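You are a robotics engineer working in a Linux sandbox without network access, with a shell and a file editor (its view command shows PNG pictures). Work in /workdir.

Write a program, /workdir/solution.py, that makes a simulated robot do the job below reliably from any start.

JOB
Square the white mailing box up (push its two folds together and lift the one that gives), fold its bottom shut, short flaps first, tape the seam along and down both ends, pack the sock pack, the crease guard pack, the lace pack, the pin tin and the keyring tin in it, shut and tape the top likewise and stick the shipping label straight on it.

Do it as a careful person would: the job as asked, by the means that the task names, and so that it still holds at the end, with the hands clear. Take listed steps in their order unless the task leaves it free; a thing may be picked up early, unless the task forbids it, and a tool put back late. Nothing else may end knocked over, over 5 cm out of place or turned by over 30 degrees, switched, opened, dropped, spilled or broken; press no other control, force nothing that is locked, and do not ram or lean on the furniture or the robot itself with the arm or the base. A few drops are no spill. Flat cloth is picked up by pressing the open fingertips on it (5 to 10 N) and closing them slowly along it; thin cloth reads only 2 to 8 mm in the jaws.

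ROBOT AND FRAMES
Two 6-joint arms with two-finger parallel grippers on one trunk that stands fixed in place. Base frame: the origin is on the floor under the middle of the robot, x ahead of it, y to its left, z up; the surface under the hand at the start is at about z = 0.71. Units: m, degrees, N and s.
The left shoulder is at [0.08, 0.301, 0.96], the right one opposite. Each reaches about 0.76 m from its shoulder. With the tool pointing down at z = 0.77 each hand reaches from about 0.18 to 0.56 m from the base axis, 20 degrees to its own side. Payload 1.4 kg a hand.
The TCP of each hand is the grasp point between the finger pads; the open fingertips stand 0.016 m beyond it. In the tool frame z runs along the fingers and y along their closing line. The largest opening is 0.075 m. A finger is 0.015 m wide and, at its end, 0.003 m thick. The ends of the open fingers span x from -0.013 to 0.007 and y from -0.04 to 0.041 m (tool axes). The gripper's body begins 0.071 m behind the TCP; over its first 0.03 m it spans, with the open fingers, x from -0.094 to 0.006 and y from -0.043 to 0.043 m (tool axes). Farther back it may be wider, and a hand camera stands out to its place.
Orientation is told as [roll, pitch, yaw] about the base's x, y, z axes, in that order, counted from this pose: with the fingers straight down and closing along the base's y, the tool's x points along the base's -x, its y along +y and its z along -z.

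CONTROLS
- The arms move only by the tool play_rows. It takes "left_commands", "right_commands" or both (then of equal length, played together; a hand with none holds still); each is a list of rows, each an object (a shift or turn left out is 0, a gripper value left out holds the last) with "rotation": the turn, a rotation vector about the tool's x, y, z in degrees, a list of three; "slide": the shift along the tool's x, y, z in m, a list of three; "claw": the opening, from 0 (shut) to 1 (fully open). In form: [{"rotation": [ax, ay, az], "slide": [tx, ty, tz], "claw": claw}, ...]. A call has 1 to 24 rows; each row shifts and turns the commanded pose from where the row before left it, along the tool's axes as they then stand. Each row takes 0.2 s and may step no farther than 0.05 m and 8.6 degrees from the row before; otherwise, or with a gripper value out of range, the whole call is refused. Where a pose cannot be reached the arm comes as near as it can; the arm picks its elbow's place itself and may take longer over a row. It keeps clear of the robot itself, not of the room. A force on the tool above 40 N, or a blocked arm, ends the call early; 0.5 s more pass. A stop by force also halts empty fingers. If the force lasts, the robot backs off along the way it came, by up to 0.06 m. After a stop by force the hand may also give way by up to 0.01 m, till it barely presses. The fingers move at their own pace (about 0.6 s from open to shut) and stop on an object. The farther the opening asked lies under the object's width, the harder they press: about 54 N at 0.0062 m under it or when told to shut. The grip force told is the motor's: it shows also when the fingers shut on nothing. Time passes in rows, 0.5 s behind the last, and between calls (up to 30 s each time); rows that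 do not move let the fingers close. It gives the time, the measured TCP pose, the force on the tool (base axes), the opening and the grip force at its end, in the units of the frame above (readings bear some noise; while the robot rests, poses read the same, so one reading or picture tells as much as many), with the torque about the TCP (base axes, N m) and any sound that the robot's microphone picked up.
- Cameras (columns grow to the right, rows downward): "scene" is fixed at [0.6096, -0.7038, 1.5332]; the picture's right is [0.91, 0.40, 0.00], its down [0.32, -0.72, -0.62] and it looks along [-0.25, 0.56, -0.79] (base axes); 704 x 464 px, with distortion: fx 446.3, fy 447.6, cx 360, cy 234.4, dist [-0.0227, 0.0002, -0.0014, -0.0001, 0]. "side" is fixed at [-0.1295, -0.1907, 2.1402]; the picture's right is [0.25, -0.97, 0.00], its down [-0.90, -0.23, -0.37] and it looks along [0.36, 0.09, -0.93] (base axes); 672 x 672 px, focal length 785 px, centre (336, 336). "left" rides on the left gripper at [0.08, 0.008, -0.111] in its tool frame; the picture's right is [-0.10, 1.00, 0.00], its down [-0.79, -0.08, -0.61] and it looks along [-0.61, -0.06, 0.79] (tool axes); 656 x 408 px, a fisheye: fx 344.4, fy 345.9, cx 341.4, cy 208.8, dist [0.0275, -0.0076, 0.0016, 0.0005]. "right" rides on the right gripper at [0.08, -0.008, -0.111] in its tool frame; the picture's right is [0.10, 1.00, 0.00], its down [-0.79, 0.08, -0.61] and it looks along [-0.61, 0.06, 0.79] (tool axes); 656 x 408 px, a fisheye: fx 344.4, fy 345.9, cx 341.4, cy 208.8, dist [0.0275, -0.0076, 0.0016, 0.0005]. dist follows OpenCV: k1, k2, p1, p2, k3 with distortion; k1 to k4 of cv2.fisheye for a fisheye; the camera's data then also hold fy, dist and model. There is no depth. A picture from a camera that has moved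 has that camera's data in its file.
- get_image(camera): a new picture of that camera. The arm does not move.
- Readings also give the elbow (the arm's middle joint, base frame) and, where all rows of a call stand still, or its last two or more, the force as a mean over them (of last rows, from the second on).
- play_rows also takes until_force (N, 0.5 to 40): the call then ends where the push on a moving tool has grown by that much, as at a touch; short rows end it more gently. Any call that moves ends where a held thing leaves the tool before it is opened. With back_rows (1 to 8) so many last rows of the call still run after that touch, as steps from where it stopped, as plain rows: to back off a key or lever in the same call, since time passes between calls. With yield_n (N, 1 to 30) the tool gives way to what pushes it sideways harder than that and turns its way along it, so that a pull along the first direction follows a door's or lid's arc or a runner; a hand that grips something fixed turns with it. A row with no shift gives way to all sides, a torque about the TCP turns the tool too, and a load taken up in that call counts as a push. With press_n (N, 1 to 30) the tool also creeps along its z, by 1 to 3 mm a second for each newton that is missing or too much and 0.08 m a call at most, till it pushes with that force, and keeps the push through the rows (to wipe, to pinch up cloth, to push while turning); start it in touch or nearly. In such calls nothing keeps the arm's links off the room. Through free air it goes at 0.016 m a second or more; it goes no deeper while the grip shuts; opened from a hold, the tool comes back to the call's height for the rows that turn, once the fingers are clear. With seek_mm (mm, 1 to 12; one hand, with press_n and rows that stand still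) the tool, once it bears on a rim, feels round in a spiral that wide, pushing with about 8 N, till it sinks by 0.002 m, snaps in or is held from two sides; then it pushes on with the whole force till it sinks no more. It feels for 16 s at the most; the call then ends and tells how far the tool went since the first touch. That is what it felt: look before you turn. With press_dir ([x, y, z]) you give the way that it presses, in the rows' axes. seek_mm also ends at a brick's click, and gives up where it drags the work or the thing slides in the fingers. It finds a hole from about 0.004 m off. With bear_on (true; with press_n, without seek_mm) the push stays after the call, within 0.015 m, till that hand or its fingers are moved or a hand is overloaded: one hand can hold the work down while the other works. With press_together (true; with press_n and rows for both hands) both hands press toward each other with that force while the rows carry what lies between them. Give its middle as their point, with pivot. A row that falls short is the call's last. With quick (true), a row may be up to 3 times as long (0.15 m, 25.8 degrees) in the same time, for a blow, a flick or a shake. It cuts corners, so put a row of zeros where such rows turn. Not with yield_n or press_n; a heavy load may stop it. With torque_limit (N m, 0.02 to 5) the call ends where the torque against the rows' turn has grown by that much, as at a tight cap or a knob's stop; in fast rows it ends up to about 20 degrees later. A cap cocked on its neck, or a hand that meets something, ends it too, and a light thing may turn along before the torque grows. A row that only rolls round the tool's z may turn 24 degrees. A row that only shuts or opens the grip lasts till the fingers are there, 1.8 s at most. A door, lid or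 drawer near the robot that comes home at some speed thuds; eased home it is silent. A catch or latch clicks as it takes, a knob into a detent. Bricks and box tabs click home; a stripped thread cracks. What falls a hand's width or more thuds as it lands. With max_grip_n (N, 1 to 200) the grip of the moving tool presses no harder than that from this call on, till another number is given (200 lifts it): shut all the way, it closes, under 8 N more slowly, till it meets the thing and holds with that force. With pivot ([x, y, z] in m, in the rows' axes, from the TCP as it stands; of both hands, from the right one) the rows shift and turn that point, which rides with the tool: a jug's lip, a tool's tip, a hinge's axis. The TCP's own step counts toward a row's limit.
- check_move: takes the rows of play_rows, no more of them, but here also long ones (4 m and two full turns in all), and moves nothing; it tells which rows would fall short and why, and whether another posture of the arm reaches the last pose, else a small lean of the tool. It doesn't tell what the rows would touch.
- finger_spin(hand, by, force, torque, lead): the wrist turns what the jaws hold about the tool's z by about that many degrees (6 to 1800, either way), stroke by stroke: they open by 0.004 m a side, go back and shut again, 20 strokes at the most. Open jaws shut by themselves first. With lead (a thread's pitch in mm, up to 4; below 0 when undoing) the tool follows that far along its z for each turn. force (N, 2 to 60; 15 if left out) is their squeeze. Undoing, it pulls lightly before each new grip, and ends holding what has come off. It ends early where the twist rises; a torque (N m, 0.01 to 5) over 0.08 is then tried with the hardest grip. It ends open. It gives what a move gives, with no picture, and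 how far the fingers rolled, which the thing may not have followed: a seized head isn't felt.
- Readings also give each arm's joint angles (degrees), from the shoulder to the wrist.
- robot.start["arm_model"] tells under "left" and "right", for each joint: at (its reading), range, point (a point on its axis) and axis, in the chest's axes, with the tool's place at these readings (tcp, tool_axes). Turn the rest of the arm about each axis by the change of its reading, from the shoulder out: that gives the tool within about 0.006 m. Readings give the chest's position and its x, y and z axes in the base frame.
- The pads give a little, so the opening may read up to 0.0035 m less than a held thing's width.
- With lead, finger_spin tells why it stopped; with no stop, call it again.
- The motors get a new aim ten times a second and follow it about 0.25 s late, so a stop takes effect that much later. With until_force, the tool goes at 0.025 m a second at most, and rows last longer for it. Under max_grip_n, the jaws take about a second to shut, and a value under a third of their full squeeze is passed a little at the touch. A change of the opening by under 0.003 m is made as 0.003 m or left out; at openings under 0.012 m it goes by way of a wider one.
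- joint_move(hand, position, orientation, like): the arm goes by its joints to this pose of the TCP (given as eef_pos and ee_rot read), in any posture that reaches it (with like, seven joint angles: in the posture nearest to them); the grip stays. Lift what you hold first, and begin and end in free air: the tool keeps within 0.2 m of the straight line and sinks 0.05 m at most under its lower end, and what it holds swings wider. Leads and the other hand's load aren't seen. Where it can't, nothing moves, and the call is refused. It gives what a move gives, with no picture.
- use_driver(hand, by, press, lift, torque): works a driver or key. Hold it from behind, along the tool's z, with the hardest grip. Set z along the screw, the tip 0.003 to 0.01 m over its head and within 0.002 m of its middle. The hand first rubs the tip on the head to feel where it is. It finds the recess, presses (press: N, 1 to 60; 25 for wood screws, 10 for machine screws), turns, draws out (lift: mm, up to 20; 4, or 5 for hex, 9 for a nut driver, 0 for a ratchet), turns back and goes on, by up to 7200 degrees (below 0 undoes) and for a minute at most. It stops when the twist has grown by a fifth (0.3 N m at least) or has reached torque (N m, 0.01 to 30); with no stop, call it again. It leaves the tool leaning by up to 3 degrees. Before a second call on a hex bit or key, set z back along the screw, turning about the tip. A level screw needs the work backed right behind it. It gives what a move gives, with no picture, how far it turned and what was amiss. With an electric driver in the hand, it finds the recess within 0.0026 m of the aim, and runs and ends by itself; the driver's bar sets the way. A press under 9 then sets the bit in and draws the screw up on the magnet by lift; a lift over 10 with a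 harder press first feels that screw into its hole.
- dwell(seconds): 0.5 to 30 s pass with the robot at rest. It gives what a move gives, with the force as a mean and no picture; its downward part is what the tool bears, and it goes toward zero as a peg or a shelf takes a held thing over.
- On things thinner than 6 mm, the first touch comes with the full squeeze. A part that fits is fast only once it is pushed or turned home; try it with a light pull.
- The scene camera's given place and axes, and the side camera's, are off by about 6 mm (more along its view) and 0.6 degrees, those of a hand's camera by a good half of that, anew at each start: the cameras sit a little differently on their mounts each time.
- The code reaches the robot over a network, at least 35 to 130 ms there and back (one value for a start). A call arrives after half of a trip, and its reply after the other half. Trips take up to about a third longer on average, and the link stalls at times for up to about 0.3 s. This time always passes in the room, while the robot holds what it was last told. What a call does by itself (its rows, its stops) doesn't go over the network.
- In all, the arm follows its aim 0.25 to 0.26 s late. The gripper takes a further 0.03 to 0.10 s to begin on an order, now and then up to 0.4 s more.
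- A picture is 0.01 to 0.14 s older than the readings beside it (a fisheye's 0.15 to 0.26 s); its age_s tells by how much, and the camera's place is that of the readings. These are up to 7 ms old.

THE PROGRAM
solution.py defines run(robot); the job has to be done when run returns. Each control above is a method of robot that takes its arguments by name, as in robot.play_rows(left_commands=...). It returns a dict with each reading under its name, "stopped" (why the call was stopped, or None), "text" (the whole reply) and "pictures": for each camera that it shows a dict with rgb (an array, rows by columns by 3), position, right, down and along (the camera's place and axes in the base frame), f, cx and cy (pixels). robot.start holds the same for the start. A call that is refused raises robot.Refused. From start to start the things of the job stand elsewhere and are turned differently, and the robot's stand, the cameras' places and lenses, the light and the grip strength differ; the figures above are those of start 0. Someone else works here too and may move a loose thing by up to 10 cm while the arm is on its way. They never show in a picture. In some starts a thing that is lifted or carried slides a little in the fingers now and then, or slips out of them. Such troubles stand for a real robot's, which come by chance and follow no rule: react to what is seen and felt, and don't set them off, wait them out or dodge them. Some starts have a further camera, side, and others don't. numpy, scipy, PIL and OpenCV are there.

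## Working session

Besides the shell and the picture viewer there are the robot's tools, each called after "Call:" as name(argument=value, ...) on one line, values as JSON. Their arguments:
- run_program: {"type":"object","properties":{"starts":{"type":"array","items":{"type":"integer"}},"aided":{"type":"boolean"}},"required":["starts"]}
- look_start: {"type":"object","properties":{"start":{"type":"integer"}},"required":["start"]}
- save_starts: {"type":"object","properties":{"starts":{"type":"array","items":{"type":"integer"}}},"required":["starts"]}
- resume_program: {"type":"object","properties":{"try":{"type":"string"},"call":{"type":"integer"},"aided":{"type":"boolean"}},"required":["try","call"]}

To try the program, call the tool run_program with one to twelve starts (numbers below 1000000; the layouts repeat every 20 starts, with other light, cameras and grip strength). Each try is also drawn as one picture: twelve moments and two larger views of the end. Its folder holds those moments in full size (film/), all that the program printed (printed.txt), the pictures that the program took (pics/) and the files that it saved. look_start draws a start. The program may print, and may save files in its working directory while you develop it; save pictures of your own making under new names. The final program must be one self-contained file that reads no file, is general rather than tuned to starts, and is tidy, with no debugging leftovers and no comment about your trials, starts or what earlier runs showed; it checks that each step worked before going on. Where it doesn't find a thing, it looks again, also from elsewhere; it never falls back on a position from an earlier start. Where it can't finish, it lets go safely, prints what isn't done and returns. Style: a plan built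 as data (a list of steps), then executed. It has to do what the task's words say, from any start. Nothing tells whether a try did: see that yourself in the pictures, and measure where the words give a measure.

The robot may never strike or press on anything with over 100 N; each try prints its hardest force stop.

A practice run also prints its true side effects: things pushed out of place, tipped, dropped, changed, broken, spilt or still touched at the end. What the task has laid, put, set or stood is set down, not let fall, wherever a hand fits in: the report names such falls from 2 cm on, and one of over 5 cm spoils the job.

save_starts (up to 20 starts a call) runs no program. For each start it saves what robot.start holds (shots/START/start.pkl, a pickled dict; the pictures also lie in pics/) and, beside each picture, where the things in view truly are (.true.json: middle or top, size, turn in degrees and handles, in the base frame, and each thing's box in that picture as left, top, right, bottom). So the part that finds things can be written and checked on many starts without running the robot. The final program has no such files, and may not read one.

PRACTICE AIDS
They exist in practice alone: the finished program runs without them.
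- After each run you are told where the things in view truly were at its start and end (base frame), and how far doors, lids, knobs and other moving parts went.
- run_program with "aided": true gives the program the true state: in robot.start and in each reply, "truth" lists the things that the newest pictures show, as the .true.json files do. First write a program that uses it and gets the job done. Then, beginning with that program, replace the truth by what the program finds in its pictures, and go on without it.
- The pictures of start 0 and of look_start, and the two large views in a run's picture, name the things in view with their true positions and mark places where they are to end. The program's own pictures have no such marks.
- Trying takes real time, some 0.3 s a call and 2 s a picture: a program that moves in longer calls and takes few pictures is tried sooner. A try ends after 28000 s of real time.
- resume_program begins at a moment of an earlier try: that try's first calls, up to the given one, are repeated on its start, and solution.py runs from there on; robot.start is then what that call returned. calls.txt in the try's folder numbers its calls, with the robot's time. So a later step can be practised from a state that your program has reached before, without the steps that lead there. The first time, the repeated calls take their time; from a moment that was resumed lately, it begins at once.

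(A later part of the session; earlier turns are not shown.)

```bash
cd /workdir; cat src/65_tape.py src/90_plan.py
```

```text
# ---------------------------------------------------------------- the tape gun

# The gun's axes: the origin is in the middle of the roll, x points from the handle to the head, z is up when it lies.
ROLLER, ROLLER_RADIUS = vec(0.105, -0.0608, 0), 0.012
GUN_CENTRE, GUN_WEIGHT = vec(-0.01, -0.012, 0), 4.3
GUN_BALLS = np.array([(0.03 * cos(a), 0.03 * sin(a), 0, 0.03) for a in range(0, 360, 60)] + [(x, -0.028, 0, 0.016) for x in (-0.175, -0.125, -0.08)]
                     + [(0.1, -0.055, z, 0.018) for z in (-0.012, 0.012)] + [(0.07, -0.045, 0, 0.025)])
HANDLE = block_between((-0.19, -0.039, -0.016), (-0.058, -0.017, 0.016))
GUN_SHAPE = Thing([*disc(0.053, 0.048), HANDLE, block_between((-0.076, -0.045, -0.03), (0.1, -0.015, -0.027)), block_between((0.085, -0.073, -0.027), (0.117, -0.035, 0.025))],
                  [HANDLE.edges(), *(pieces(*ring(radius, z)) for radius in (0.037, 0.053) for z in (-0.024, 0.024))], 180,
                  red=np.vstack([ring(0.024, -0.024)[::2], ring(0.024, 0.024)[::2], *(HANDLE.pose(patch(0.13, 0.014, 4) + z * Z) for z in (-0.016, 0.016))]),
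                  orange=np.vstack([ring(0.045, z) for z in (-0.024, 0.024)]))
# The gun goes from hand to hand through these holds, each of which leaves room for the next.
HOLDS = LEFT_TAPING, LIFTING, BY_THE_ROLL, RIGHT_TAPING = range(4)
TAPING = {'left': LEFT_TAPING, 'right': RIGHT_TAPING}


def gun_hold(bench, hold):
    """The hand and its load. Where the gun lies near the robot, the lifting hand leans farther, so that its camera clears the trunk."""
    cramped = np.interp(bench.homes[GUN].p[0], (0.335, 0.375), (1, 0))
    hand, width, grip = [('left', 0.023, Pose((-0.17, -0.028, 0), rx(180) @ ry(56))),
                         ('right', 0.023, Pose((-0.1, -0.028, 0.005 * cramped - 0.002), tool_axes(0, 12 + 5 * cramped, 0))),
                         ('left', 0.051, Pose(0.036 * rz(75) @ X, axes_from(rz(75) @ -X, rz(75) @ Y))),
                         ('right', 0.023, Pose((-0.15, -0.028, 0), ry(40)))][hold]
    return hand, Load(GUN, grip, width, GUN_BALLS, GUN_WEIGHT, GUN_CENTRE, ROLLER)


def grip_gun(bench, gun, hold):
    body, (hand, load) = bench.body, gun_hold(bench, hold)
    body.settle([hand])
    body.move({hand: gun @ load.grip}, step=0.015)
    body.grip([hand], 0)
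    note('gripped', hand, body.arms[hand].width, verbose=1) #DEV
    if not load.fills(body.arms[hand]):
        raise Failed(f'the {hand} hand has missed the tape gun')
    bench.load(OTHER[hand], None)
    bench.load(hand, load)
    bench.gun_hold = hold


def take_gun(bench):
    find(bench, GUN)
    gun = bench.things[GUN].pose
    grip = gun @ gun_hold(bench, LIFTING)[1].grip
    bench.travel({'right': grip @ Pose(-0.06 * Z)}, claw=0.05)
    confirm(bench, GUN)
    grip_gun(bench, gun, LIFTING)
    bench.body.must(bench.body.move({'right': grip.shifted(0.09 * Z)}, step=0.012))


def meeting_place(bench, loads):
    """A pose of the gun, in free air, in which both hands can hold it with little load on their wrists and little twist in their jaws."""
    blocks = bench.obstacles()

    def poses(rows):
        return Pose(rows[..., :3], rz(rows[..., 3]) @ ry(rows[..., 4]) @ rx(rows[..., 5]))

    def score(rows):
        gun, margins, effort = poses(rows[:, None]), [], 0
        for hand, load in loads.items():
            arm, tool, centre = bench.body.arms[hand], gun @ load.grip, load.grip.inverse()(GUN_CENTRE)
            q = arm.roughly(tool @ Pose([0 * Z, -0.06 * Z]))
            droop = np.linalg.norm(joint_torques(hand, q, [(centre, -GUN_WEIGHT * Z)]) / STIFFNESS, axis=-1)
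            margins += [joint_margin(q) / 20, arm_balls(arm, q, 0.05).clear_of(blocks) / 0.05, (9 - droop) / 3]
            effort = effort + np.abs(q[:, 1] - arm.goal).max(axis=1) / 1500 + 3 * np.abs(cross(centre, tool.R[:, 0, 2])[:, 1])
        margins.append(Balls(gun(GUN_BALLS[:, :3])[:, None], GUN_BALLS[:, 3]).clear_of(blocks) / 0.05)
        return np.minimum(np.min(np.broadcast_arrays(*margins), axis=(0, 2)), 1) - effort - (rows[:, 2] - 1) / 2

    best, margin = search(score, (0.3, -0.2, 0.93, -180, -60, -180), (0.55, 0.15, 1.2, 180, 90, 180), count=400)
    note('meet', best, margin, verbose=1) #DEV
    return poses(best)


def pass_gun(bench, hold):
    body, giver, (taker, load) = bench.body, bench.holder(GUN), gun_hold(bench, hold)
    bench.retire([taker])
    bench.travel({giver: meeting_place(bench, {giver: bench.loads[giver], taker: load}) @ bench.loads[giver].grip})
    body.settle([giver], 0.003)
    look_at_grip(bench)
    gun = body.pose(giver) @ bench.loads[giver].grip.inverse()
    bench.travel({taker: gun @ load.grip @ Pose(-0.06 * Z)}, claw=0.075)
    grip_gun(bench, gun, hold)
    body.stay(HANDS, claw={giver: 0.075, taker: 0}, rest=4)
    body.move({giver: body.goal(giver) @ Pose(-0.06 * Z)}, step=0.015)
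    bench.keep_hold(taker)
    bench.retire([giver])


def fetch_gun(hold, bench):
    """Only the right hand reaches the gun where it lies."""
    if not bench.holder(GUN):
        take_gun(bench)
    while bench.gun_hold != hold:
        pass_gun(bench, bench.gun_hold + (1 if hold > bench.gun_hold else -1))


def gun_is_held(hold, bench):
    return bench.holder(GUN) and bench.gun_hold == hold


def return_gun(bench):
    body, home = bench.body, bench.homes[GUN]
    fetch_gun(LIFTING, bench)
    grip = (home @ bench.loads['right'].grip).shifted(0.004 * Z)
    bench.travel({'right': grip.shifted(0.09 * Z)}, rest=2)
    bench.keep_hold('right')
    body.move({'right': grip.shifted(0.012 * Z)}, step=0.015)
    body.settle(['right'], 0.003)
    body.move({'right': grip}, step=0.004)
    bench.load('right', None)
    bench.things[GUN] = bench.things[GUN].at(home)
    body.stay(['right'], rest=2)
    body.grip(['right'], 0.05)
    body.move({'right': grip @ Pose(-0.07 * Z)}, step=0.015)


def gun_is_home(bench):
    return not bench.holder(GUN) and is_near(bench.things[GUN].pose, bench.homes[GUN], 0.03, 12)


# Each hand tapes its own half of a seam, from the top down its end: a push on the other end would spin the light box.
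# A leg of a stroke: how far the roller is from the box's middle and above its flaps, by what angle the handle goes ahead,
# and the push outward and upward. The roller rounds the edge in the air, where a push would throw it off.
ON_END, ON_TOP = END + ROLLER_RADIUS, ROLLER_RADIUS
STRIP_STARTS = {'left': 0.025, 'right': -0.055}
HALVES = {'left': SEAM > -STRIP_STARTS['right'], 'right': SEAM <= -STRIP_STARTS['right']}
DOWN_THE_END = [(END, ON_TOP + 0.008, 47, 0, 0), (ON_END + 0.012, 0.004, 52, 0, 0), (ON_END + 0.012, -0.014, 57, 0, 0),
                (ON_END, -0.016, 57, -0.5, 0)] + [(ON_END, -depth, 57, -4.8, 0) for depth in (0.018, 0.034, 0.05)]
CUTTING = [(ON_END, -0.052, lead, -3.5, 0) for lead in (49, 42, 36, 31)]


def along_the_top(start):
    stops = between(start, END - 0.012, 0.028)
    return ([(start, ON_TOP + 0.01, 43, 0, 0), (start, ON_TOP, 43, 0, -0.5)] + [(along, ON_TOP, 44, 0, -5) for along in stops]
            + [(stops[-1], ON_TOP, 45, 0, -0.5)])


def taping(bench, hand, along, up, lead):
    """The pose of the hand that holds the gun so."""
    axes = np.column_stack([-Z, -SIDE[hand] * X, SIDE[hand] * Y]) @ rz(lead)
    return bench.box.pose @ Pose(triple(SIDE[hand] * along, 0, DECK + up), axes) @ Pose(-ROLLER) @ bench.loads[hand].grip


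def roll_along(bench, hand, legs, until=None):
    """Run the roller through legs, or till a sound is heard, and steer it along the seam. Gives the leg with that sound.

    The other hand, which bears on the box, pushes back."""
    body, box, arm, other = bench.body, bench.box, bench.body.arms[hand], OTHER[hand]
    inside, hold, bearing = box.pose.inverse(), body.goal(other), body.arms[other].push[2] * Z
    for leg in legs:
        aside = inside(arm.target(arm.contact))[1] - 0.6 * inside(arm.pose(arm.contact))[1]
        path = straight(body.goal(hand), taping(bench, hand, *leg[:3]).shifted(aside * box.pose.axis(1)), 0.008, least=4)
        pushes = stretched([arm.push, leg[4] * Z + SIDE[hand] * leg[3] * box.pose.axis(0)], len(path))
        body.must(body.follow({hand: path, other: [hold] * len(path)}, {hand: pushes, other: bearing - pushes * (1, 1, 0)}, rest=1))
        note('leg', *(np.array(leg) * (1000, 1000, 1, 1, 1)).round().astype(int), ((inside(arm.pose(arm.contact)) - DECK * Z) * (1000 * SIDE[hand], 1000, 1000)).round().astype(int), (body.arms[other].miss * 1000).round().astype(int), body.heard, verbose=1) #DEV
        if np.linalg.norm(arm.miss) > 0.03:
            raise Failed('the tape gun ran off the box')
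        if until and until in body.heard:
            return leg


def hold_corner(bench, hand, gun):
    """The hand bears on its near corner of the box, clear of the gun's way."""
    body, box = bench.body, bench.box
    outward, weight = SIDE[hand] * box.pose.axis(0), -SEAM_FORCE * Z
    spot = partial(touching, box.pose((SIDE[hand] * 0.095, 0.06, DECK)), -Z)
    bearing = spot(bench.posture(hand, spot, [box], leaning(outward, 8, outward), (8, 12, 90), others=gun, push=weight))
    bench.travel({hand: bearing.shifted(0.04 * Z)}, claw=0)
    confirm(bench, 'box')
    body.settle([hand], 0.003)
    body.move({hand: bearing}, step=0.008)
    body.move({hand: bearing}, {hand: weight}, rest=1)


def tape_half(hand, bench):
    """The left hand's strip comes first and keeps the flaps shut. The right hand's overlaps it. Tipping the blade onto the tape cuts it."""
    body, other, start = bench.body, OTHER[hand], STRIP_STARTS[hand]
    bench.travel({hand: taping(bench, hand, 0.04, 0.07, 51)}, rest=2)
    look_at_grip(bench)
    if hand == 'left':
        press_seam(bench, [other], 0.08, SEAM_FORCE)
        bench.box = bench.box.folded(LONG_SIDES, 90.0)
    else:
        legs = np.transpose(along_the_top(start))[:3]
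        hold_corner(bench, other, bench.balls(hand, body.arms[hand].roughly(taping(bench, hand, *legs))))
    bench.travel({hand: taping(bench, hand, start, ON_TOP + 0.025, 43)})
    body.settle([hand], 0.003)
    try:
        roll_along(bench, hand, along_the_top(start) + DOWN_THE_END)
    except Failed:
        roll_along(bench, hand, DOWN_THE_END)
    cut = roll_along(bench, hand, CUTTING, until='snap')
    roll_along(bench, hand, [(*(cut or CUTTING[-1])[:3], 0, 0), (ON_END + 0.03, -0.04, 40, 0, 0)])
    body.withdraw({other: 0.04 * Z})
    if not cut:
        raise Failed('the tape was not cut')
    bench.box = bench.box.with_bare(bench.box.bare & ~HALVES[hand])


def is_taped(halves, bench):
    return bench.box.is_shut() and not any(bench.box.bare[HALVES[hand]].any() for hand in halves)


# ---------------------------------------------------------------- the plan

class Step(NamedTuple):
    """An aim, the action that reaches it, the look that follows, the test of what was seen, and what must hold before."""
    aim: str
    act: Callable
    look: Callable
    reached: Callable
    needs: tuple = ()
    tries: int = 4


GUN_HOME = Step('put the tape gun back', return_gun, look_at_gun, gun_is_home)
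IN_PLACE = Step('set the box on the work spot', shift_box, look_at_box, box_is_placed, (GUN_HOME,))
FLAT_IN_PLACE = Step('draw the flat box to the work spot', drag_flat_box, look_at_box, flat_box_is_placed)
SQUARE = Step('square the box up', square_box, look_at_box, box_is_square, (FLAT_IN_PLACE,), tries=7)
LABEL_READY = Step('take the label', take_label, look_at_feeder, lambda bench: bench.holder('label'))


def turning(aim, reached, *needs):
    return Step(aim, roll_box, partial(look_at_box, tipped=True), reached, needs, tries=6)


def taping_half(end, hand):
    gun = Step(f'take the tape gun in the {hand} hand', partial(fetch_gun, TAPING[hand]), look_at_gun, partial(gun_is_held, TAPING[hand]))
    return Step(f'tape the {hand} half of the {end} seam', partial(tape_half, hand), look_at_box, partial(is_taped, [hand]), (IN_PLACE, gun))


def taping_steps(end):
    long_flaps = Step(f'fold the long {end} flaps', fold_long_flaps, look_at_box, partial(flaps_are_past, LONG_SIDES, 42), (IN_PLACE,))
    halves = taping_half(end, 'left'), taping_half(end, 'right')
    return [long_flaps, Step(f'tape the whole {end} seam', Bench.retire, look_at_box, partial(is_taped, HANDS), (*halves, GUN_HOME), tries=3)]


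PLAN = [
    Step('find the things on the table', survey_table, lambda bench: None, lambda bench: bench.homes, tries=2),
    SQUARE,
    turning('turn the box bottom up', lambda bench: bench.box.top[2] < -0.9, SQUARE),
    Step('fold the short bottom flaps', partial(fold_short_flaps, OVER_BEND), look_at_box, partial(flaps_are_past, SHORT_SIDES, 84), (IN_PLACE,)),
    *taping_steps('bottom'),
    turning('tip the box on its side', lambda bench: bench.box.top[2] > -0.5),
    turning('turn the box top up', lambda bench: bench.box.top[2] > 0.9),
    *(Step(f'pack the {name}', partial(pack, name), partial(look_at_item, name), partial(is_packed, name), (IN_PLACE,), tries=5) for name in GOODS),
    Step('fold the short top flaps', partial(fold_short_flaps, 105.0), look_at_box,
         lambda bench: flaps_are_past([LEFT], 84, bench) and flaps_are_past([RIGHT], 50, bench), (IN_PLACE,)),
    Step('tuck the far flap over the short ones', tuck_far_flap, look_at_box, partial(flaps_are_past, [FAR], 20), (IN_PLACE,)),
    *taping_steps('top'),
    Step('stick the label on', stick_label, look_at_label, lambda bench: bench.labelled, (IN_PLACE, LABEL_READY), tries=3),
]


def achieve(bench, step):
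    """Act and look until the step's aim is seen to be reached."""
    for attempt in range(step.tries):
        if step.reached(bench):
            return
        for need in step.needs:
            bench.attempt = attempt
            achieve(bench, need)
        bench.attempt = attempt
        begin(bench, step.aim) #DEV
        try:
            step.act(bench)
        except Failed as trouble:
            print(f'{step.aim}: {trouble}')
            bench.back_off()
        step.look(bench)
    if not step.reached(bench):
        raise Failed(f'could not {step.aim}')


def clear_hands(bench):
    """Set down what the hands still hold, and take them away from the work."""
    for attempt in range(2):
        with suppress(Failed):
            if attempt:
                bench.back_off()
            if bench.holder(GUN):
                return_gun(bench)
            if bench.loads['left']:
                put_item_back(bench)
            bench.retire()
            return


def run(robot):
    bench = Bench(Body(robot))
    for done, step in enumerate(PLAN):
        try:
            achieve(bench, step)
        except (Failed, robot.Refused) as trouble:
            print(f'Stopped: {trouble}. Not done: {"; ".join(rest.aim for rest in PLAN[done:])}.')
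            break
    clear_hands(bench)
```

```bash
cd /workdir; cat src/40_room.py src/51_fit.py src/52_sight.py
```

```text
# ---------------------------------------------------------------- shapes of the box, the arms and the room

CARD, BOARD, FLAT = 0.0035, 0.006, 178.0
LENGTH, WIDTH, HEIGHT, FLAP = 0.24, 0.17, 0.101, 0.0865
LEFT, RIGHT, NEAR, FAR = (1, 0), (-1, 0), (0, 1), (0, -1)
SHORT_SIDES, LONG_SIDES = (LEFT, RIGHT), (NEAR, FAR)
DECK, END, TAPE = (HEIGHT + CARD) / 2, LENGTH / 2 + CARD, 0.047
# Places along the seam, which runs on down both ends.
SEAM = np.arange(-END - 0.03, END + 0.031, 0.005)


def pieces(*corners):
    """A line through these corners, cut into short pieces, each with its two ends."""
    stops = [np.linspace(a, b, 2 + int(np.linalg.norm(np.subtract(b, a)) / 0.009)) for a, b in zip(corners, corners[1:])]
    return np.vstack([np.stack([line[:-1], line[1:]], axis=1) for line in stops])


def ring(radius, z):
    angles = np.linspace(0, 360, 25)
    return triple(radius * cos(angles), radius * sin(angles), z)


def patch(length, width, count=5):
    """Points spread over a rectangle round the origin."""
    shares = (np.arange(count) + 0.5) / count - 0.5
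    return triple(length * shares[:, None], width * shares, 0).reshape(-1, 3)


def outline(length, width):
    return pieces(*triple(vec(1, 1, -1, -1, 1) * length / 2, vec(1, -1, -1, 1, 1) * width / 2, 0))


class Block:
    def __init__(self, pose, size):
        self.pose, self.half = pose, np.array(size, float) / 2

    def moved(self, pose):
        return Block(pose @ self.pose, 2 * self.half)

    def points(self, spacing=0.03):
        counts = 2 + (2 * self.half / spacing).astype(int)
        return self.pose(triple(*np.meshgrid(*map(np.linspace, -self.half, self.half, counts))).reshape(-1, 3))

    def edges(self):
        faces = [outline(*2 * self.half[:2]) + end * self.half * Z for end in (-1, 1)]
        posts = [pieces(self.half * (x, y, -1), self.half * (x, y, 1)) for x in (-1, 1) for y in (-1, 1)]
        return self.pose(np.vstack(faces + posts))


def block_between(low, high):
    return Block(Pose((np.array(low) + high) / 2), np.array(high) - low)


def distances(blocks, points, most=0.11):
    """Signed distance of each point from the nearest block, as far as it is below `most`."""
    columns = np.ascontiguousarray(points.reshape(-1, 3).T, np.float32)
    nearest = np.full(columns.shape[1], most)
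    for block in blocks:
        place, extent = np.float32([block.pose.p, np.abs(block.pose.R) @ block.half + most])
        near = np.flatnonzero(np.abs(columns[2] - place[2]) < extent[2])
        for k in 1, 0:
            near = near[np.abs(columns[k, near] - place[k]) < extent[k]]
        beyond = np.abs(block.pose.R.T @ (columns[:, near] - place[:, None])) - block.half[:, None]
        nearest[near] = np.minimum(nearest[near], np.sqrt(np.sum(np.maximum(beyond, 0) ** 2, axis=0)) + np.minimum(beyond.max(axis=0), 0))
    return nearest.reshape(points.shape[:-1])


def disc(radius, height):
    """Blocks that fill an upright cylinder."""
    return [Block(Pose(R=rz(angle)), (1.83 * radius, 0.76 * radius, height)) for angle in (0, 45, 90, 135)]


def hidden(blocks, eye, points):
    """Which points the blocks hide from the eye."""
    if not blocks:
        return np.zeros(len(points), bool)
    places, axes, halves = (np.array(column)[:, None] for column in zip(*((block.pose.p, block.pose.R, block.half - 0.0005) for block in blocks)))
    start, way = (eye - places) @ axes[:, 0], (points - eye) @ axes[:, 0] + 1e-12
    middle, spread = -start / way, np.abs(halves / way)
    return np.any(np.maximum((middle - spread).max(axis=-1), 0) < np.minimum((middle + spread).min(axis=-1), 0.997), axis=0)


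class Thing:
    """Something rigid: its pose and, in its own axes, blocks that fill it, the edges it shows, and spots of each of its colours.

    It is searched for within `turning` degrees of its heading, and taken as found from the first `least_quality` on
    where it is expected, from the second on elsewhere."""
    least_quality = 0.09, 0.17

    def __init__(self, parts, lines=(), turning=90, **spots):
        self.pose, self.parts, self.lines, self.turning, self.spots = Pose(), parts, lines, turning, spots

    def guesses(self):
        """The ways in which it may lie, the expected one first."""
        return [self]

    def likelihood(self, blocks):
        """How well its place agrees with what else is there."""
        return 1

    def edges(self):
        return self.pose(np.vstack(self.lines))

    def paint(self):
        """Colours with spots that have them (1) or lack them (-1)."""
        return [(colour, self.pose(spots), 1) for colour, spots in self.spots.items()]

    def at(self, pose):
        other = copy(self)
        other.pose = pose
        return other

    def blocks(self):
        return [part.moved(self.pose) for part in self.parts]

    def points(self):
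        return np.vstack([block.points() for block in self.blocks()])


class Box(Thing):
    """The mailing box. Its pose lies in its middle, with x along the length and z through the open ends.

    A side is (±1, 0) for a short wall and (0, ±1) for a long one; an end is -1 or 1, along z.
    `corner` is the angle between the walls, and a flap's angle is 0 when it is straight and 90 when it is shut.
    `bare` tells the places of the upper seam that have no tape yet."""
    turning, least_quality = 50, (0.06, 0.09)

    def __init__(self, pose, corner=90.0):
        self.pose, self.corner, self.top_end, self.bare = pose, corner, 1, np.ones(len(SEAM), bool)
        self.flaps = {(side, end): 0.0 for side in SHORT_SIDES + LONG_SIDES for end in (-1, 1)}

    @property
    def top(self):
        """The direction in which the top of the box points."""
        return self.top_end * self.pose.axis(2)

    def folded(self, sides, angle, end=1):
        other = copy(self)
        other.flaps = {**self.flaps, **{(side, end): angle for side in sides}}
        return other

    def sheared(self, corner):
        other = copy(self)
        other.corner = corner
        return other

    def with_bare(self, bare):
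        other = copy(self)
        other.bare = bare
        return other

    def is_shut(self, end=1):
        return min(self.flaps[side, end] for side in LONG_SIDES) > 75

    def upright(self):
        """The same box, told with its z up if it stands on its head."""
        if self.pose.R[2, 2] > -0.7:
            return self
        other = Box(self.pose @ Pose(R=rx(180)), 180 - self.corner)
        other.flaps = {(side, end): self.flaps[(side[0], -side[1]), -end] for side, end in self.flaps}
        other.top_end = -self.top_end
        return other

    def resting(self, centre, R):
        """Its pose when it has these axes and touches the table."""
        return Pose((*centre[:2], TABLE - self.at(Pose(R=R)).points()[:, 2].min()), R)

    def guesses(self):
        """Standing, its flaps may be a stage behind or ahead; lying with both ends open, it may have any corner."""
        if self.top[0] > 0.7:
            others = [self.sheared(corner) for corner in (FLAT - 10, 145.0, 120.0, 95.0) if abs(corner - self.corner) > 12]
            return [self] + [box.at(box.resting(box.pose.p, box.pose.R)) for box in others]
        stages = [self.folded(SHORT_SIDES, short).folded(LONG_SIDES, long) for short, long in ((0.0, 0.0), (90.0, 0.0), (90.0, 53.0), (90.0, 90.0))]
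        gaps = [sum(abs(stage.flaps[key] - angle) for key, angle in self.flaps.items()) for stage in stages]
        return [self] + [stage for stage, gap in zip(stages, gaps) if 25 < gap < 200 and self.pose.R[2, 2] > 0.7]

    def tippings(self):
        """The box as it is, and tipped over either way."""
        tipped = sorted((self.sheared(90.0).at(self.pose @ Pose(R=rx(angle))) for angle in (90, -90)), key=lambda box: box.top @ (Z - X))
        return [self] + [box.at(box.resting(box.pose.p, box.pose.R)).upright() for box in tipped]

    def wall(self, side):
        """The middle of a wall's inner face, with x along the wall and y outward; its length and its height."""
        across = vec(cos(self.corner), sin(self.corner), 0)
        along = across * side[0] if side[0] else -X * side[1]
        centre = side[0] * LENGTH / 2 * X + side[1] * WIDTH / 2 * across
        frame = Pose(centre, np.column_stack([-along, cross(Z, -along), Z]))
        return self.pose @ frame, WIDTH if side[0] else LENGTH, HEIGHT - 2 * CARD * abs(side[0])

    def flap(self, side, end, angle=None):
        """The middle of a flap's crease, with x along the crease, y outward and z toward the flap's edge."""
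        frame, _, height = self.wall(side)
        angle = self.flaps[side, end] if angle is None else angle
        return frame @ Pose((0, CARD / 2, end * height / 2), ry(90 - 90 * end) @ rx(angle))

    def blocks(self, thick=CARD):
        """The walls and flaps, thickened outward if wanted."""
        out = []
        for side in SHORT_SIDES + LONG_SIDES:
            frame, length, height = self.wall(side)
            out.append(Block(frame @ Pose(thick / 2 * Y), (length, thick, height)))
            out += [Block(self.flap(side, end) @ Pose((0, (thick - CARD) / 2, FLAP / 2)), (length, thick, FLAP)) for end in (-1, 1)]
        return out

    def edges(self):
        """Tape hides the seam and shows its own borders."""
        lines = self.pose.inverse()(self.card_edges().reshape(-1, 3)).reshape(-1, 2, 3)
        for end in filter(self.is_shut, (-1, 1)):
            strip = pieces(*triple(vec(-1, -1, 1, 1) * (END + 0.001), 0, end * (DECK + vec(-0.04, 0.001, 0.001, -0.04))))
            strip, (along, across, up) = strip[np.interp(strip[:, 0, 0], SEAM, self.bare) * end < 0.5], lines.mean(axis=1).T
            covered = (np.abs(across) < TAPE / 2) & (end * up > DECK - 0.015) & (np.interp(along, SEAM, self.bare) * end < 0.5)
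            lines = np.vstack([lines[~covered], strip - TAPE / 2 * Y, strip + TAPE / 2 * Y])
        return self.pose(lines)

    def card_edges(self):
        lines = []
        for side in SHORT_SIDES + LONG_SIDES:
            frame, length, height = self.wall(side)
            flaps = {end: self.flap(side, end) for end in (-1, 1)}
            rim = pieces(*triple(vec(-1, -1, 1, 1) * length / 2, 0, vec(0, FLAP, FLAP, 0)))
            lines += [frame(pieces((x, y, -height / 2), (x, y, height / 2))) for x in (-length / 2, length / 2) for y in (0, CARD)]
            lines += [flap(rim + y * Y) for flap in flaps.values() for y in (-CARD / 2, CARD / 2)]
            lines += [flap(pieces((-length / 2, CARD / 2, 0), (length / 2, CARD / 2, 0))) for end, flap in flaps.items() if abs(self.flaps[side, end]) > 15]
        return np.vstack(lines)

    def paint(self):
        faces = [(block.pose, patch(2 * block.half[0], 2 * block.half[2], 3)[:, [0, 2, 1]]) for block in self.blocks()]
        return [('pale', np.vstack([pose(spots + y * Y) for pose, spots in faces for y in (-CARD / 2, CARD / 2)]), 1)]


ROBOT_BLOCKS = [block_between((-0.2, -0.433, 0.782), (0.168, 0.433, 0.858)), block_between((-0.2, -0.08, 0.7), (0.08, 0.08, 1.7)),
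                *(Block(Pose(shoulder(hand) - 0.03 * Z), (0.13, 0.13, 0.15)) for hand in HANDS)]
# Balls that fill the hand, as x, y, z in the tool's axes and a radius; a finger's y counts from its pad.
FINGER_BALLS = np.array([(-0.009, 0.001, 0.012, 0.004), (0.003, 0.001, 0.012, 0.004), (-0.014, 0.005, -0.006, 0.006),
                         (0.002, 0.005, -0.006, 0.006), (-0.027, 0.01, -0.03, 0.01), (-0.002, 0.01, -0.03, 0.01),
                         (-0.073, 0.017, -0.06, 0.014), (-0.04, 0.017, -0.06, 0.014), (-0.006, 0.017, -0.06, 0.014)])
HAND_BALLS = np.array([(x, y, -0.085, 0.016) for x in (-0.08, -0.044, -0.008) for y in (-0.03, 0.03)]
                      + [(-0.044, 0, z, 0.033) for z in (-0.11, -0.14, -0.175)] + [(x, 0, -0.11, 0.013) for x in (0.01, 0.03, 0.05)]
                      + [(0.08, 0, -0.111, 0.023)])
TIP_BALLS = 8


class Balls:
    """Balls that fill a thing: their centres, for one or many of its poses, and their radii."""

    def __init__(self, centres, radii):
        self.centres, self.radii = centres, radii

    def without_tips(self):
        return Balls(self.centres[..., TIP_BALLS:, :], self.radii[TIP_BALLS:])

    def seen_from(self, pose):
        back = pose.inverse()
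        return Balls(self.centres @ np.swapaxes(back.R, -1, -2) + back.p[..., None, :], self.radii)

    def clear_of(self, blocks):
        return np.min(distances(blocks, self.centres) - self.radii, axis=-1)

    def hide(self, eye, points):
        """Which points the balls hide from the eye; those round the eye itself do not count."""
        way, toward = points - eye, self.centres - eye
        nearest = times(np.clip(toward @ way.T / dot(way, way), 0, 1), way) - toward[:, None]
        return np.any((dot(nearest, nearest) < self.radii[:, None] ** 2)[np.linalg.norm(toward, axis=1) > self.radii + 0.012], axis=0)

    def apart_from(self, other):
        a, b = self.centres, other.centres
        squares = dot(a, a)[..., None] + dot(b, b)[..., None, :] - 2 * a @ np.swapaxes(b, -1, -2)
        return np.min(np.sqrt(np.maximum(squares, 0)) - self.radii[:, None] - other.radii, axis=(-1, -2))


def arm_balls(arm, q, width, held=None):
    """An arm from the fingertips to the elbow, with the balls of a held thing (tool axes and radius)."""
    tool, points, axes = chain(arm.hand, q + arm.offsets)
    fingers = np.repeat(FINGER_BALLS + (0, width / 2, 0, 0), 2, axis=0)
    fingers[::2, 1] *= -1
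    hand = np.vstack([fingers, HAND_BALLS] + ([] if held is None else [held]))
    elbow, wrist, neck = (points[..., k:k + 1, :] for k in (2, 3, 4))
    centres = np.concatenate([hand[:, :3] @ np.swapaxes(tool.R, -1, -2) + tool.p[..., None, :],
                              neck + 0.066 * SIDE[arm.hand] * axes[..., 4:5, :], (neck + wrist) / 2,
                              wrist + np.linspace(0, 1, 6)[:, None] * (elbow - wrist)], axis=-2)
    return Balls(centres @ arm.base.R.T + arm.base.p, np.concatenate([hand[:, 3], [0.04, 0.04], np.full(6, 0.046)]))


def touching(point, inward, R, width=0.0):
    """The tool pose whose fingertips, centred on a point of a surface, just touch that surface."""
    reach = 0.01 * np.abs(dot(R[..., 0], inward)) + (width / 2 + 0.003) * np.abs(dot(R[..., 1], inward))
    return Pose(point - rotated(R, TIP) - times(reach, inward), R)


def search(score, low, high, count=500, rounds=7):
    """The parameters between low and high with the best score, and that score. score takes rows of parameters."""
    random = np.random.default_rng(0)
    low, high = np.array(low, float), np.array(high, float)
    tried = random.uniform(low, high, (3 * count, len(low)))
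    scores = score(tried)
    for k in range(rounds):
        best = np.argsort(-scores)[:max(3, 24 >> k)]
        fresh = tried[random.choice(best, count)] + random.normal(size=(count, len(low))) * (high - low) * 0.12 * 0.68 ** k
        fresh = np.clip(fresh, low, high)
        tried, scores = np.vstack([tried[best], fresh]), np.concatenate([scores[best], score(fresh)])
    return tried[np.argmax(scores)], scores.max()


# ---------------------------------------------------------------- fitting shapes to pictures

CARD_WHITE = vec(1.13, 1, 0.81)
# Hue, how far from it a colour may be, and its least saturation.
HUES = {'red': (4, 16, 0.3), 'orange': (30, 12, 0.42), 'yellow': (46, 12, 0.48), 'green': (135, 55, 0.15), 'blue': (224, 25, 0.25), 'brown': (28, 40, 0.12)}
EDGE_BINS = 12
COARSE, MEDIUM, FINE = 6, 3, 1


class Sight:
    """A picture, as maps of how well each pixel agrees with an edge or a colour: above zero for, below zero against."""

    def __init__(self, view, arms=()):
        self.view, self.arms, self.maps = view, arms, {}
        self.white = np.float32(CARD_WHITE * np.percentile((view.rgb / CARD_WHITE).max(axis=2), 97))

    @property
    def rgb(self):
        return self.view.rgb / self.white

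    def edge_maps(self, shrink):
        soft = cv2.GaussianBlur(np.sqrt(self.rgb), (0, 0), 0.5 * shrink + 0.3)[::shrink, ::shrink]
        dx, dy = (1000 * cv2.Sobel(soft, cv2.CV_32F, *order) for order in ((1, 0), (0, 1)))
        found = cv2.Canny(dx.astype(np.int16), dy.astype(np.int16), 90, 170, L2gradient=True) > 0
        direction = angle_of(np.sum(dy * dy - dx * dx, axis=2), np.sum(-2 * dx * dy, axis=2)) / 2
        maps = []
        for angle in np.arange(EDGE_BINS) * 180 / EDGE_BINS:
            others = ~(found & (np.abs(wrap(direction - angle, 180)) < 16))
            near = np.exp(-np.minimum(cv2.distanceTransform(others.astype(np.uint8), cv2.DIST_L2, 3) / 2, 4) ** 2)
            maps.append(near - 0.2 - 0.6 * cv2.blur(near, (25, 25)))
        return np.array(maps)

    def tint(self, colour):
        hue, saturation, value = cv2.split(cv2.cvtColor(cv2.GaussianBlur(self.rgb, (0, 0), 0.8), cv2.COLOR_RGB2HSV))
        if colour == 'pale':
            return np.minimum((0.3 - saturation) / 0.1, (value - 0.26) / 0.08).clip(0, 1)
        middle, spread, least = HUES[colour]
        return np.min([(spread - np.abs(wrap(hue - middle))) / 4, (saturation - least) / 0.08, (value - 0.1) / 0.05], axis=0).clip(0, 1)

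    def read(self, colour, shrink, pixels, layer=0):
        """The map of a colour, or without a colour the edge map of each layer's direction, at these pixels."""
        if (colour, shrink) not in self.maps:
            maps = cv2.GaussianBlur(self.tint(colour), (0, 0), shrink)[None, ::shrink, ::shrink] - 0.5 if colour else self.edge_maps(shrink)
            self.maps[colour, shrink] = np.pad(np.int8(np.round(127 * maps * self.view.free[::shrink, ::shrink])), ((0, 0), (1, 1), (1, 1)))
        maps = self.maps[colour, shrink]
        columns, rows = ((pixels[..., k] / shrink + 1.5).clip(0, maps.shape[2 - k] - 1).astype(int) for k in (0, 1))
        return maps[layer, rows, columns] / np.float32(127)

    def shows(self, points, blocks):
        eye = self.view.pose.p
        return ~np.any([hidden(blocks, eye, points)] + [arm.hide(eye, points) for arm in self.arms], axis=0)


class Match:
    """What some pictures ought to show of a thing among other blocks. The box is shaded too unevenly for its colour to be more than a rough guide."""

    def __init__(self, sights, thing, blocks, shrink):
        self.shrink, self.parts = shrink, []
        edges, blocks = thing.edges(), blocks + thing.blocks()
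        paint = [] if isinstance(thing, Box) and shrink < COARSE else thing.paint()
        for sight in sights:
            lines = edges[sight.shows(edges.mean(axis=1), blocks)]
            step = 1 + len(lines) * shrink // 500
            self.parts.append((sight, None, lines[::step].reshape(-1, 3), step))
            self.parts += [(sight, colour, spots[sight.shows(spots, blocks)], 2 * sign) for colour, spots, sign in paint]

    def readings(self, moves):
        """For the thing moved in each of some ways: what its edges and spots meet, and their weights."""
        values, weights = [], []
        for sight, colour, points, weight in self.parts:
            local = sight.view.pose.inverse() @ moves
            pixels = sight.view.pixels((points @ np.swapaxes(local.R, -1, -2) + local.p[:, None]).astype(np.float32))
            if colour:
                values.append(sight.read(colour, self.shrink, pixels))
            else:
                way = pixels[:, 1::2] - pixels[:, ::2]
                layer = np.round(heading(way) * EDGE_BINS / 180).astype(int) % EDGE_BINS
                values.append(sight.read(None, self.shrink, pixels[:, ::2] + way / 2, layer))
                weight = weight * np.minimum(np.hypot(way[..., 0], way[..., 1]) / 8, 1)
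            weights.append(weight * (values[-1] != 0))
        return np.hstack(values), np.hstack(weights)

    def scores(self, moves):
        return dot(*self.readings(moves))

    def verdict(self):
        """The score of the thing where it is, and the weight of all that is in view of it. Without its colour it scores nothing."""
        values, weights = self.readings(Pose([0 * Z]))
        coloured = [np.sum(sight.read(colour, self.shrink, sight.view.project(spots)) > 0) for sight, colour, spots, sign in self.parts if colour and sign > 0]
        return min(np.sum(values * weights), 0 if coloured and sum(coloured) < 3 else np.inf), np.sum(np.abs(weights))


def fit(sights, thing, blocks, shrink, reach, frame=None, count=150):
    """The thing where the pictures show it, within `reach`: shifts along and turns about the frame's axes, and a change of the box's corner."""
    match, frame = Match(sights, thing, blocks, shrink), frame or Pose((*thing.pose.p[:2], TABLE))
    axes, corner = thing.pose.R, getattr(thing, 'corner', 90)

    def moves(rows):
        rigid = frame @ Pose(rows[:, :3], turn(rows[:, 3:6])) @ frame.inverse()
        slant = triple(cos(corner + rows[:, 6]) - cos(corner), sin(corner + rows[:, 6]) - sin(corner), 0) / sin(corner)
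        return rigid, rigid @ Pose().turned(axes @ (np.eye(3) + slant[:, :, None] * Y) @ axes.T, frame.p)

    def score(rows):
        return np.concatenate([match.scores(moves(part)[1]) for part in np.array_split(rows, 1 + len(rows) // 200)])

    best = search(score, -reach, np.minimum(reach, (*reach[:6], FLAT + 1 - corner)), count)[0]
    rigid, whole = (move[0] for move in moves(best[None]))
    thing = thing.at(Pose(whole(thing.pose.p), rigid.R @ axes))
    return thing.sheared(corner + best[6]) if best[6] else thing


# ---------------------------------------------------------------- looking at things

def viewpoint(bench, hand, points, azimuth, elevation, others):
    """A free pose from which the hand's camera sees most of the points, from about this direction."""
    arm, lens, blocks = bench.body.arms[hand], bench.body.lenses[hand], bench.obstacles()
    centre = (points.min(axis=0) + points.max(axis=0)) / 2
    distance = 0.14 + 1.2 * np.linalg.norm(points - centre, axis=1).max()

    def cameras(rows):
        around, above, farther, roll, across, down = np.moveaxis(rows, -1, 0)
        back = rz(azimuth + around) @ ry(-elevation - above)
        return Pose(centre + times(distance + farther, back[..., 0]), back @ ry(-90) @ rz(roll) @ ry(across) @ rx(down))

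    def score(rows):
        camera = cameras(rows[:, None])
        q = arm.roughly(camera[:, 0] @ arm.mount.inverse())
        balls = bench.balls(hand, q, 0.075)
        room = np.min([joint_margin(q) / 8, balls.clear_of(blocks) / 0.045, balls.apart_from(others) / 0.06], axis=0)
        seen = sample(lens.free, lens.pixels(camera.inverse()(points))).mean(axis=1)
        return 2 * np.minimum(room, 1) + seen - np.abs(rows[:, :3]) @ vec(0.004, 0.006, 1.5) - np.abs(q - arm.goal).max(axis=1) / 1000

    high = vec(50, 25, 0.08, 180, 35, 25)
    best, quality = search(score, -high, high, count=200)
    note('viewpoint', hand, best.round(2), quality, verbose=1) #DEV
    if quality < 1:
        raise Failed(f'the {hand} hand finds no place to look from')
    return cameras(best) @ arm.mount.inverse()


def look_over(bench, points, directions, held=None):
    """Bring hands to where they see the points from their directions (azimuth, elevation), and take pictures."""
    points, targets = points[::1 + len(points) // 60], {}
    standing = {hand: bench.balls(hand) for hand in HANDS}
    for hand, direction in directions.items():
        other = OTHER[hand]
        others = bench.idle(other) if other in directions and other not in targets else standing[other]
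        targets[hand] = viewpoint(bench, hand, points, *direction, others)
        standing[hand] = bench.balls(hand, bench.body.arms[hand].roughly(targets[hand]))
    bench.travel(targets, claw=0.075, rest=3)
    return glance(bench, directions, held)


def glance(bench, cameras=HANDS, held=None):
    """Pictures in which the arms and their loads hide things, but for the held thing that is looked at."""
    arms = [arm_balls(arm, arm.goal, arm.width) if bench.holder(held) == hand else bench.balls(hand) for hand, arm in bench.body.arms.items()]
    return [Sight(bench.body.look(name), arms) for name in cameras]
```

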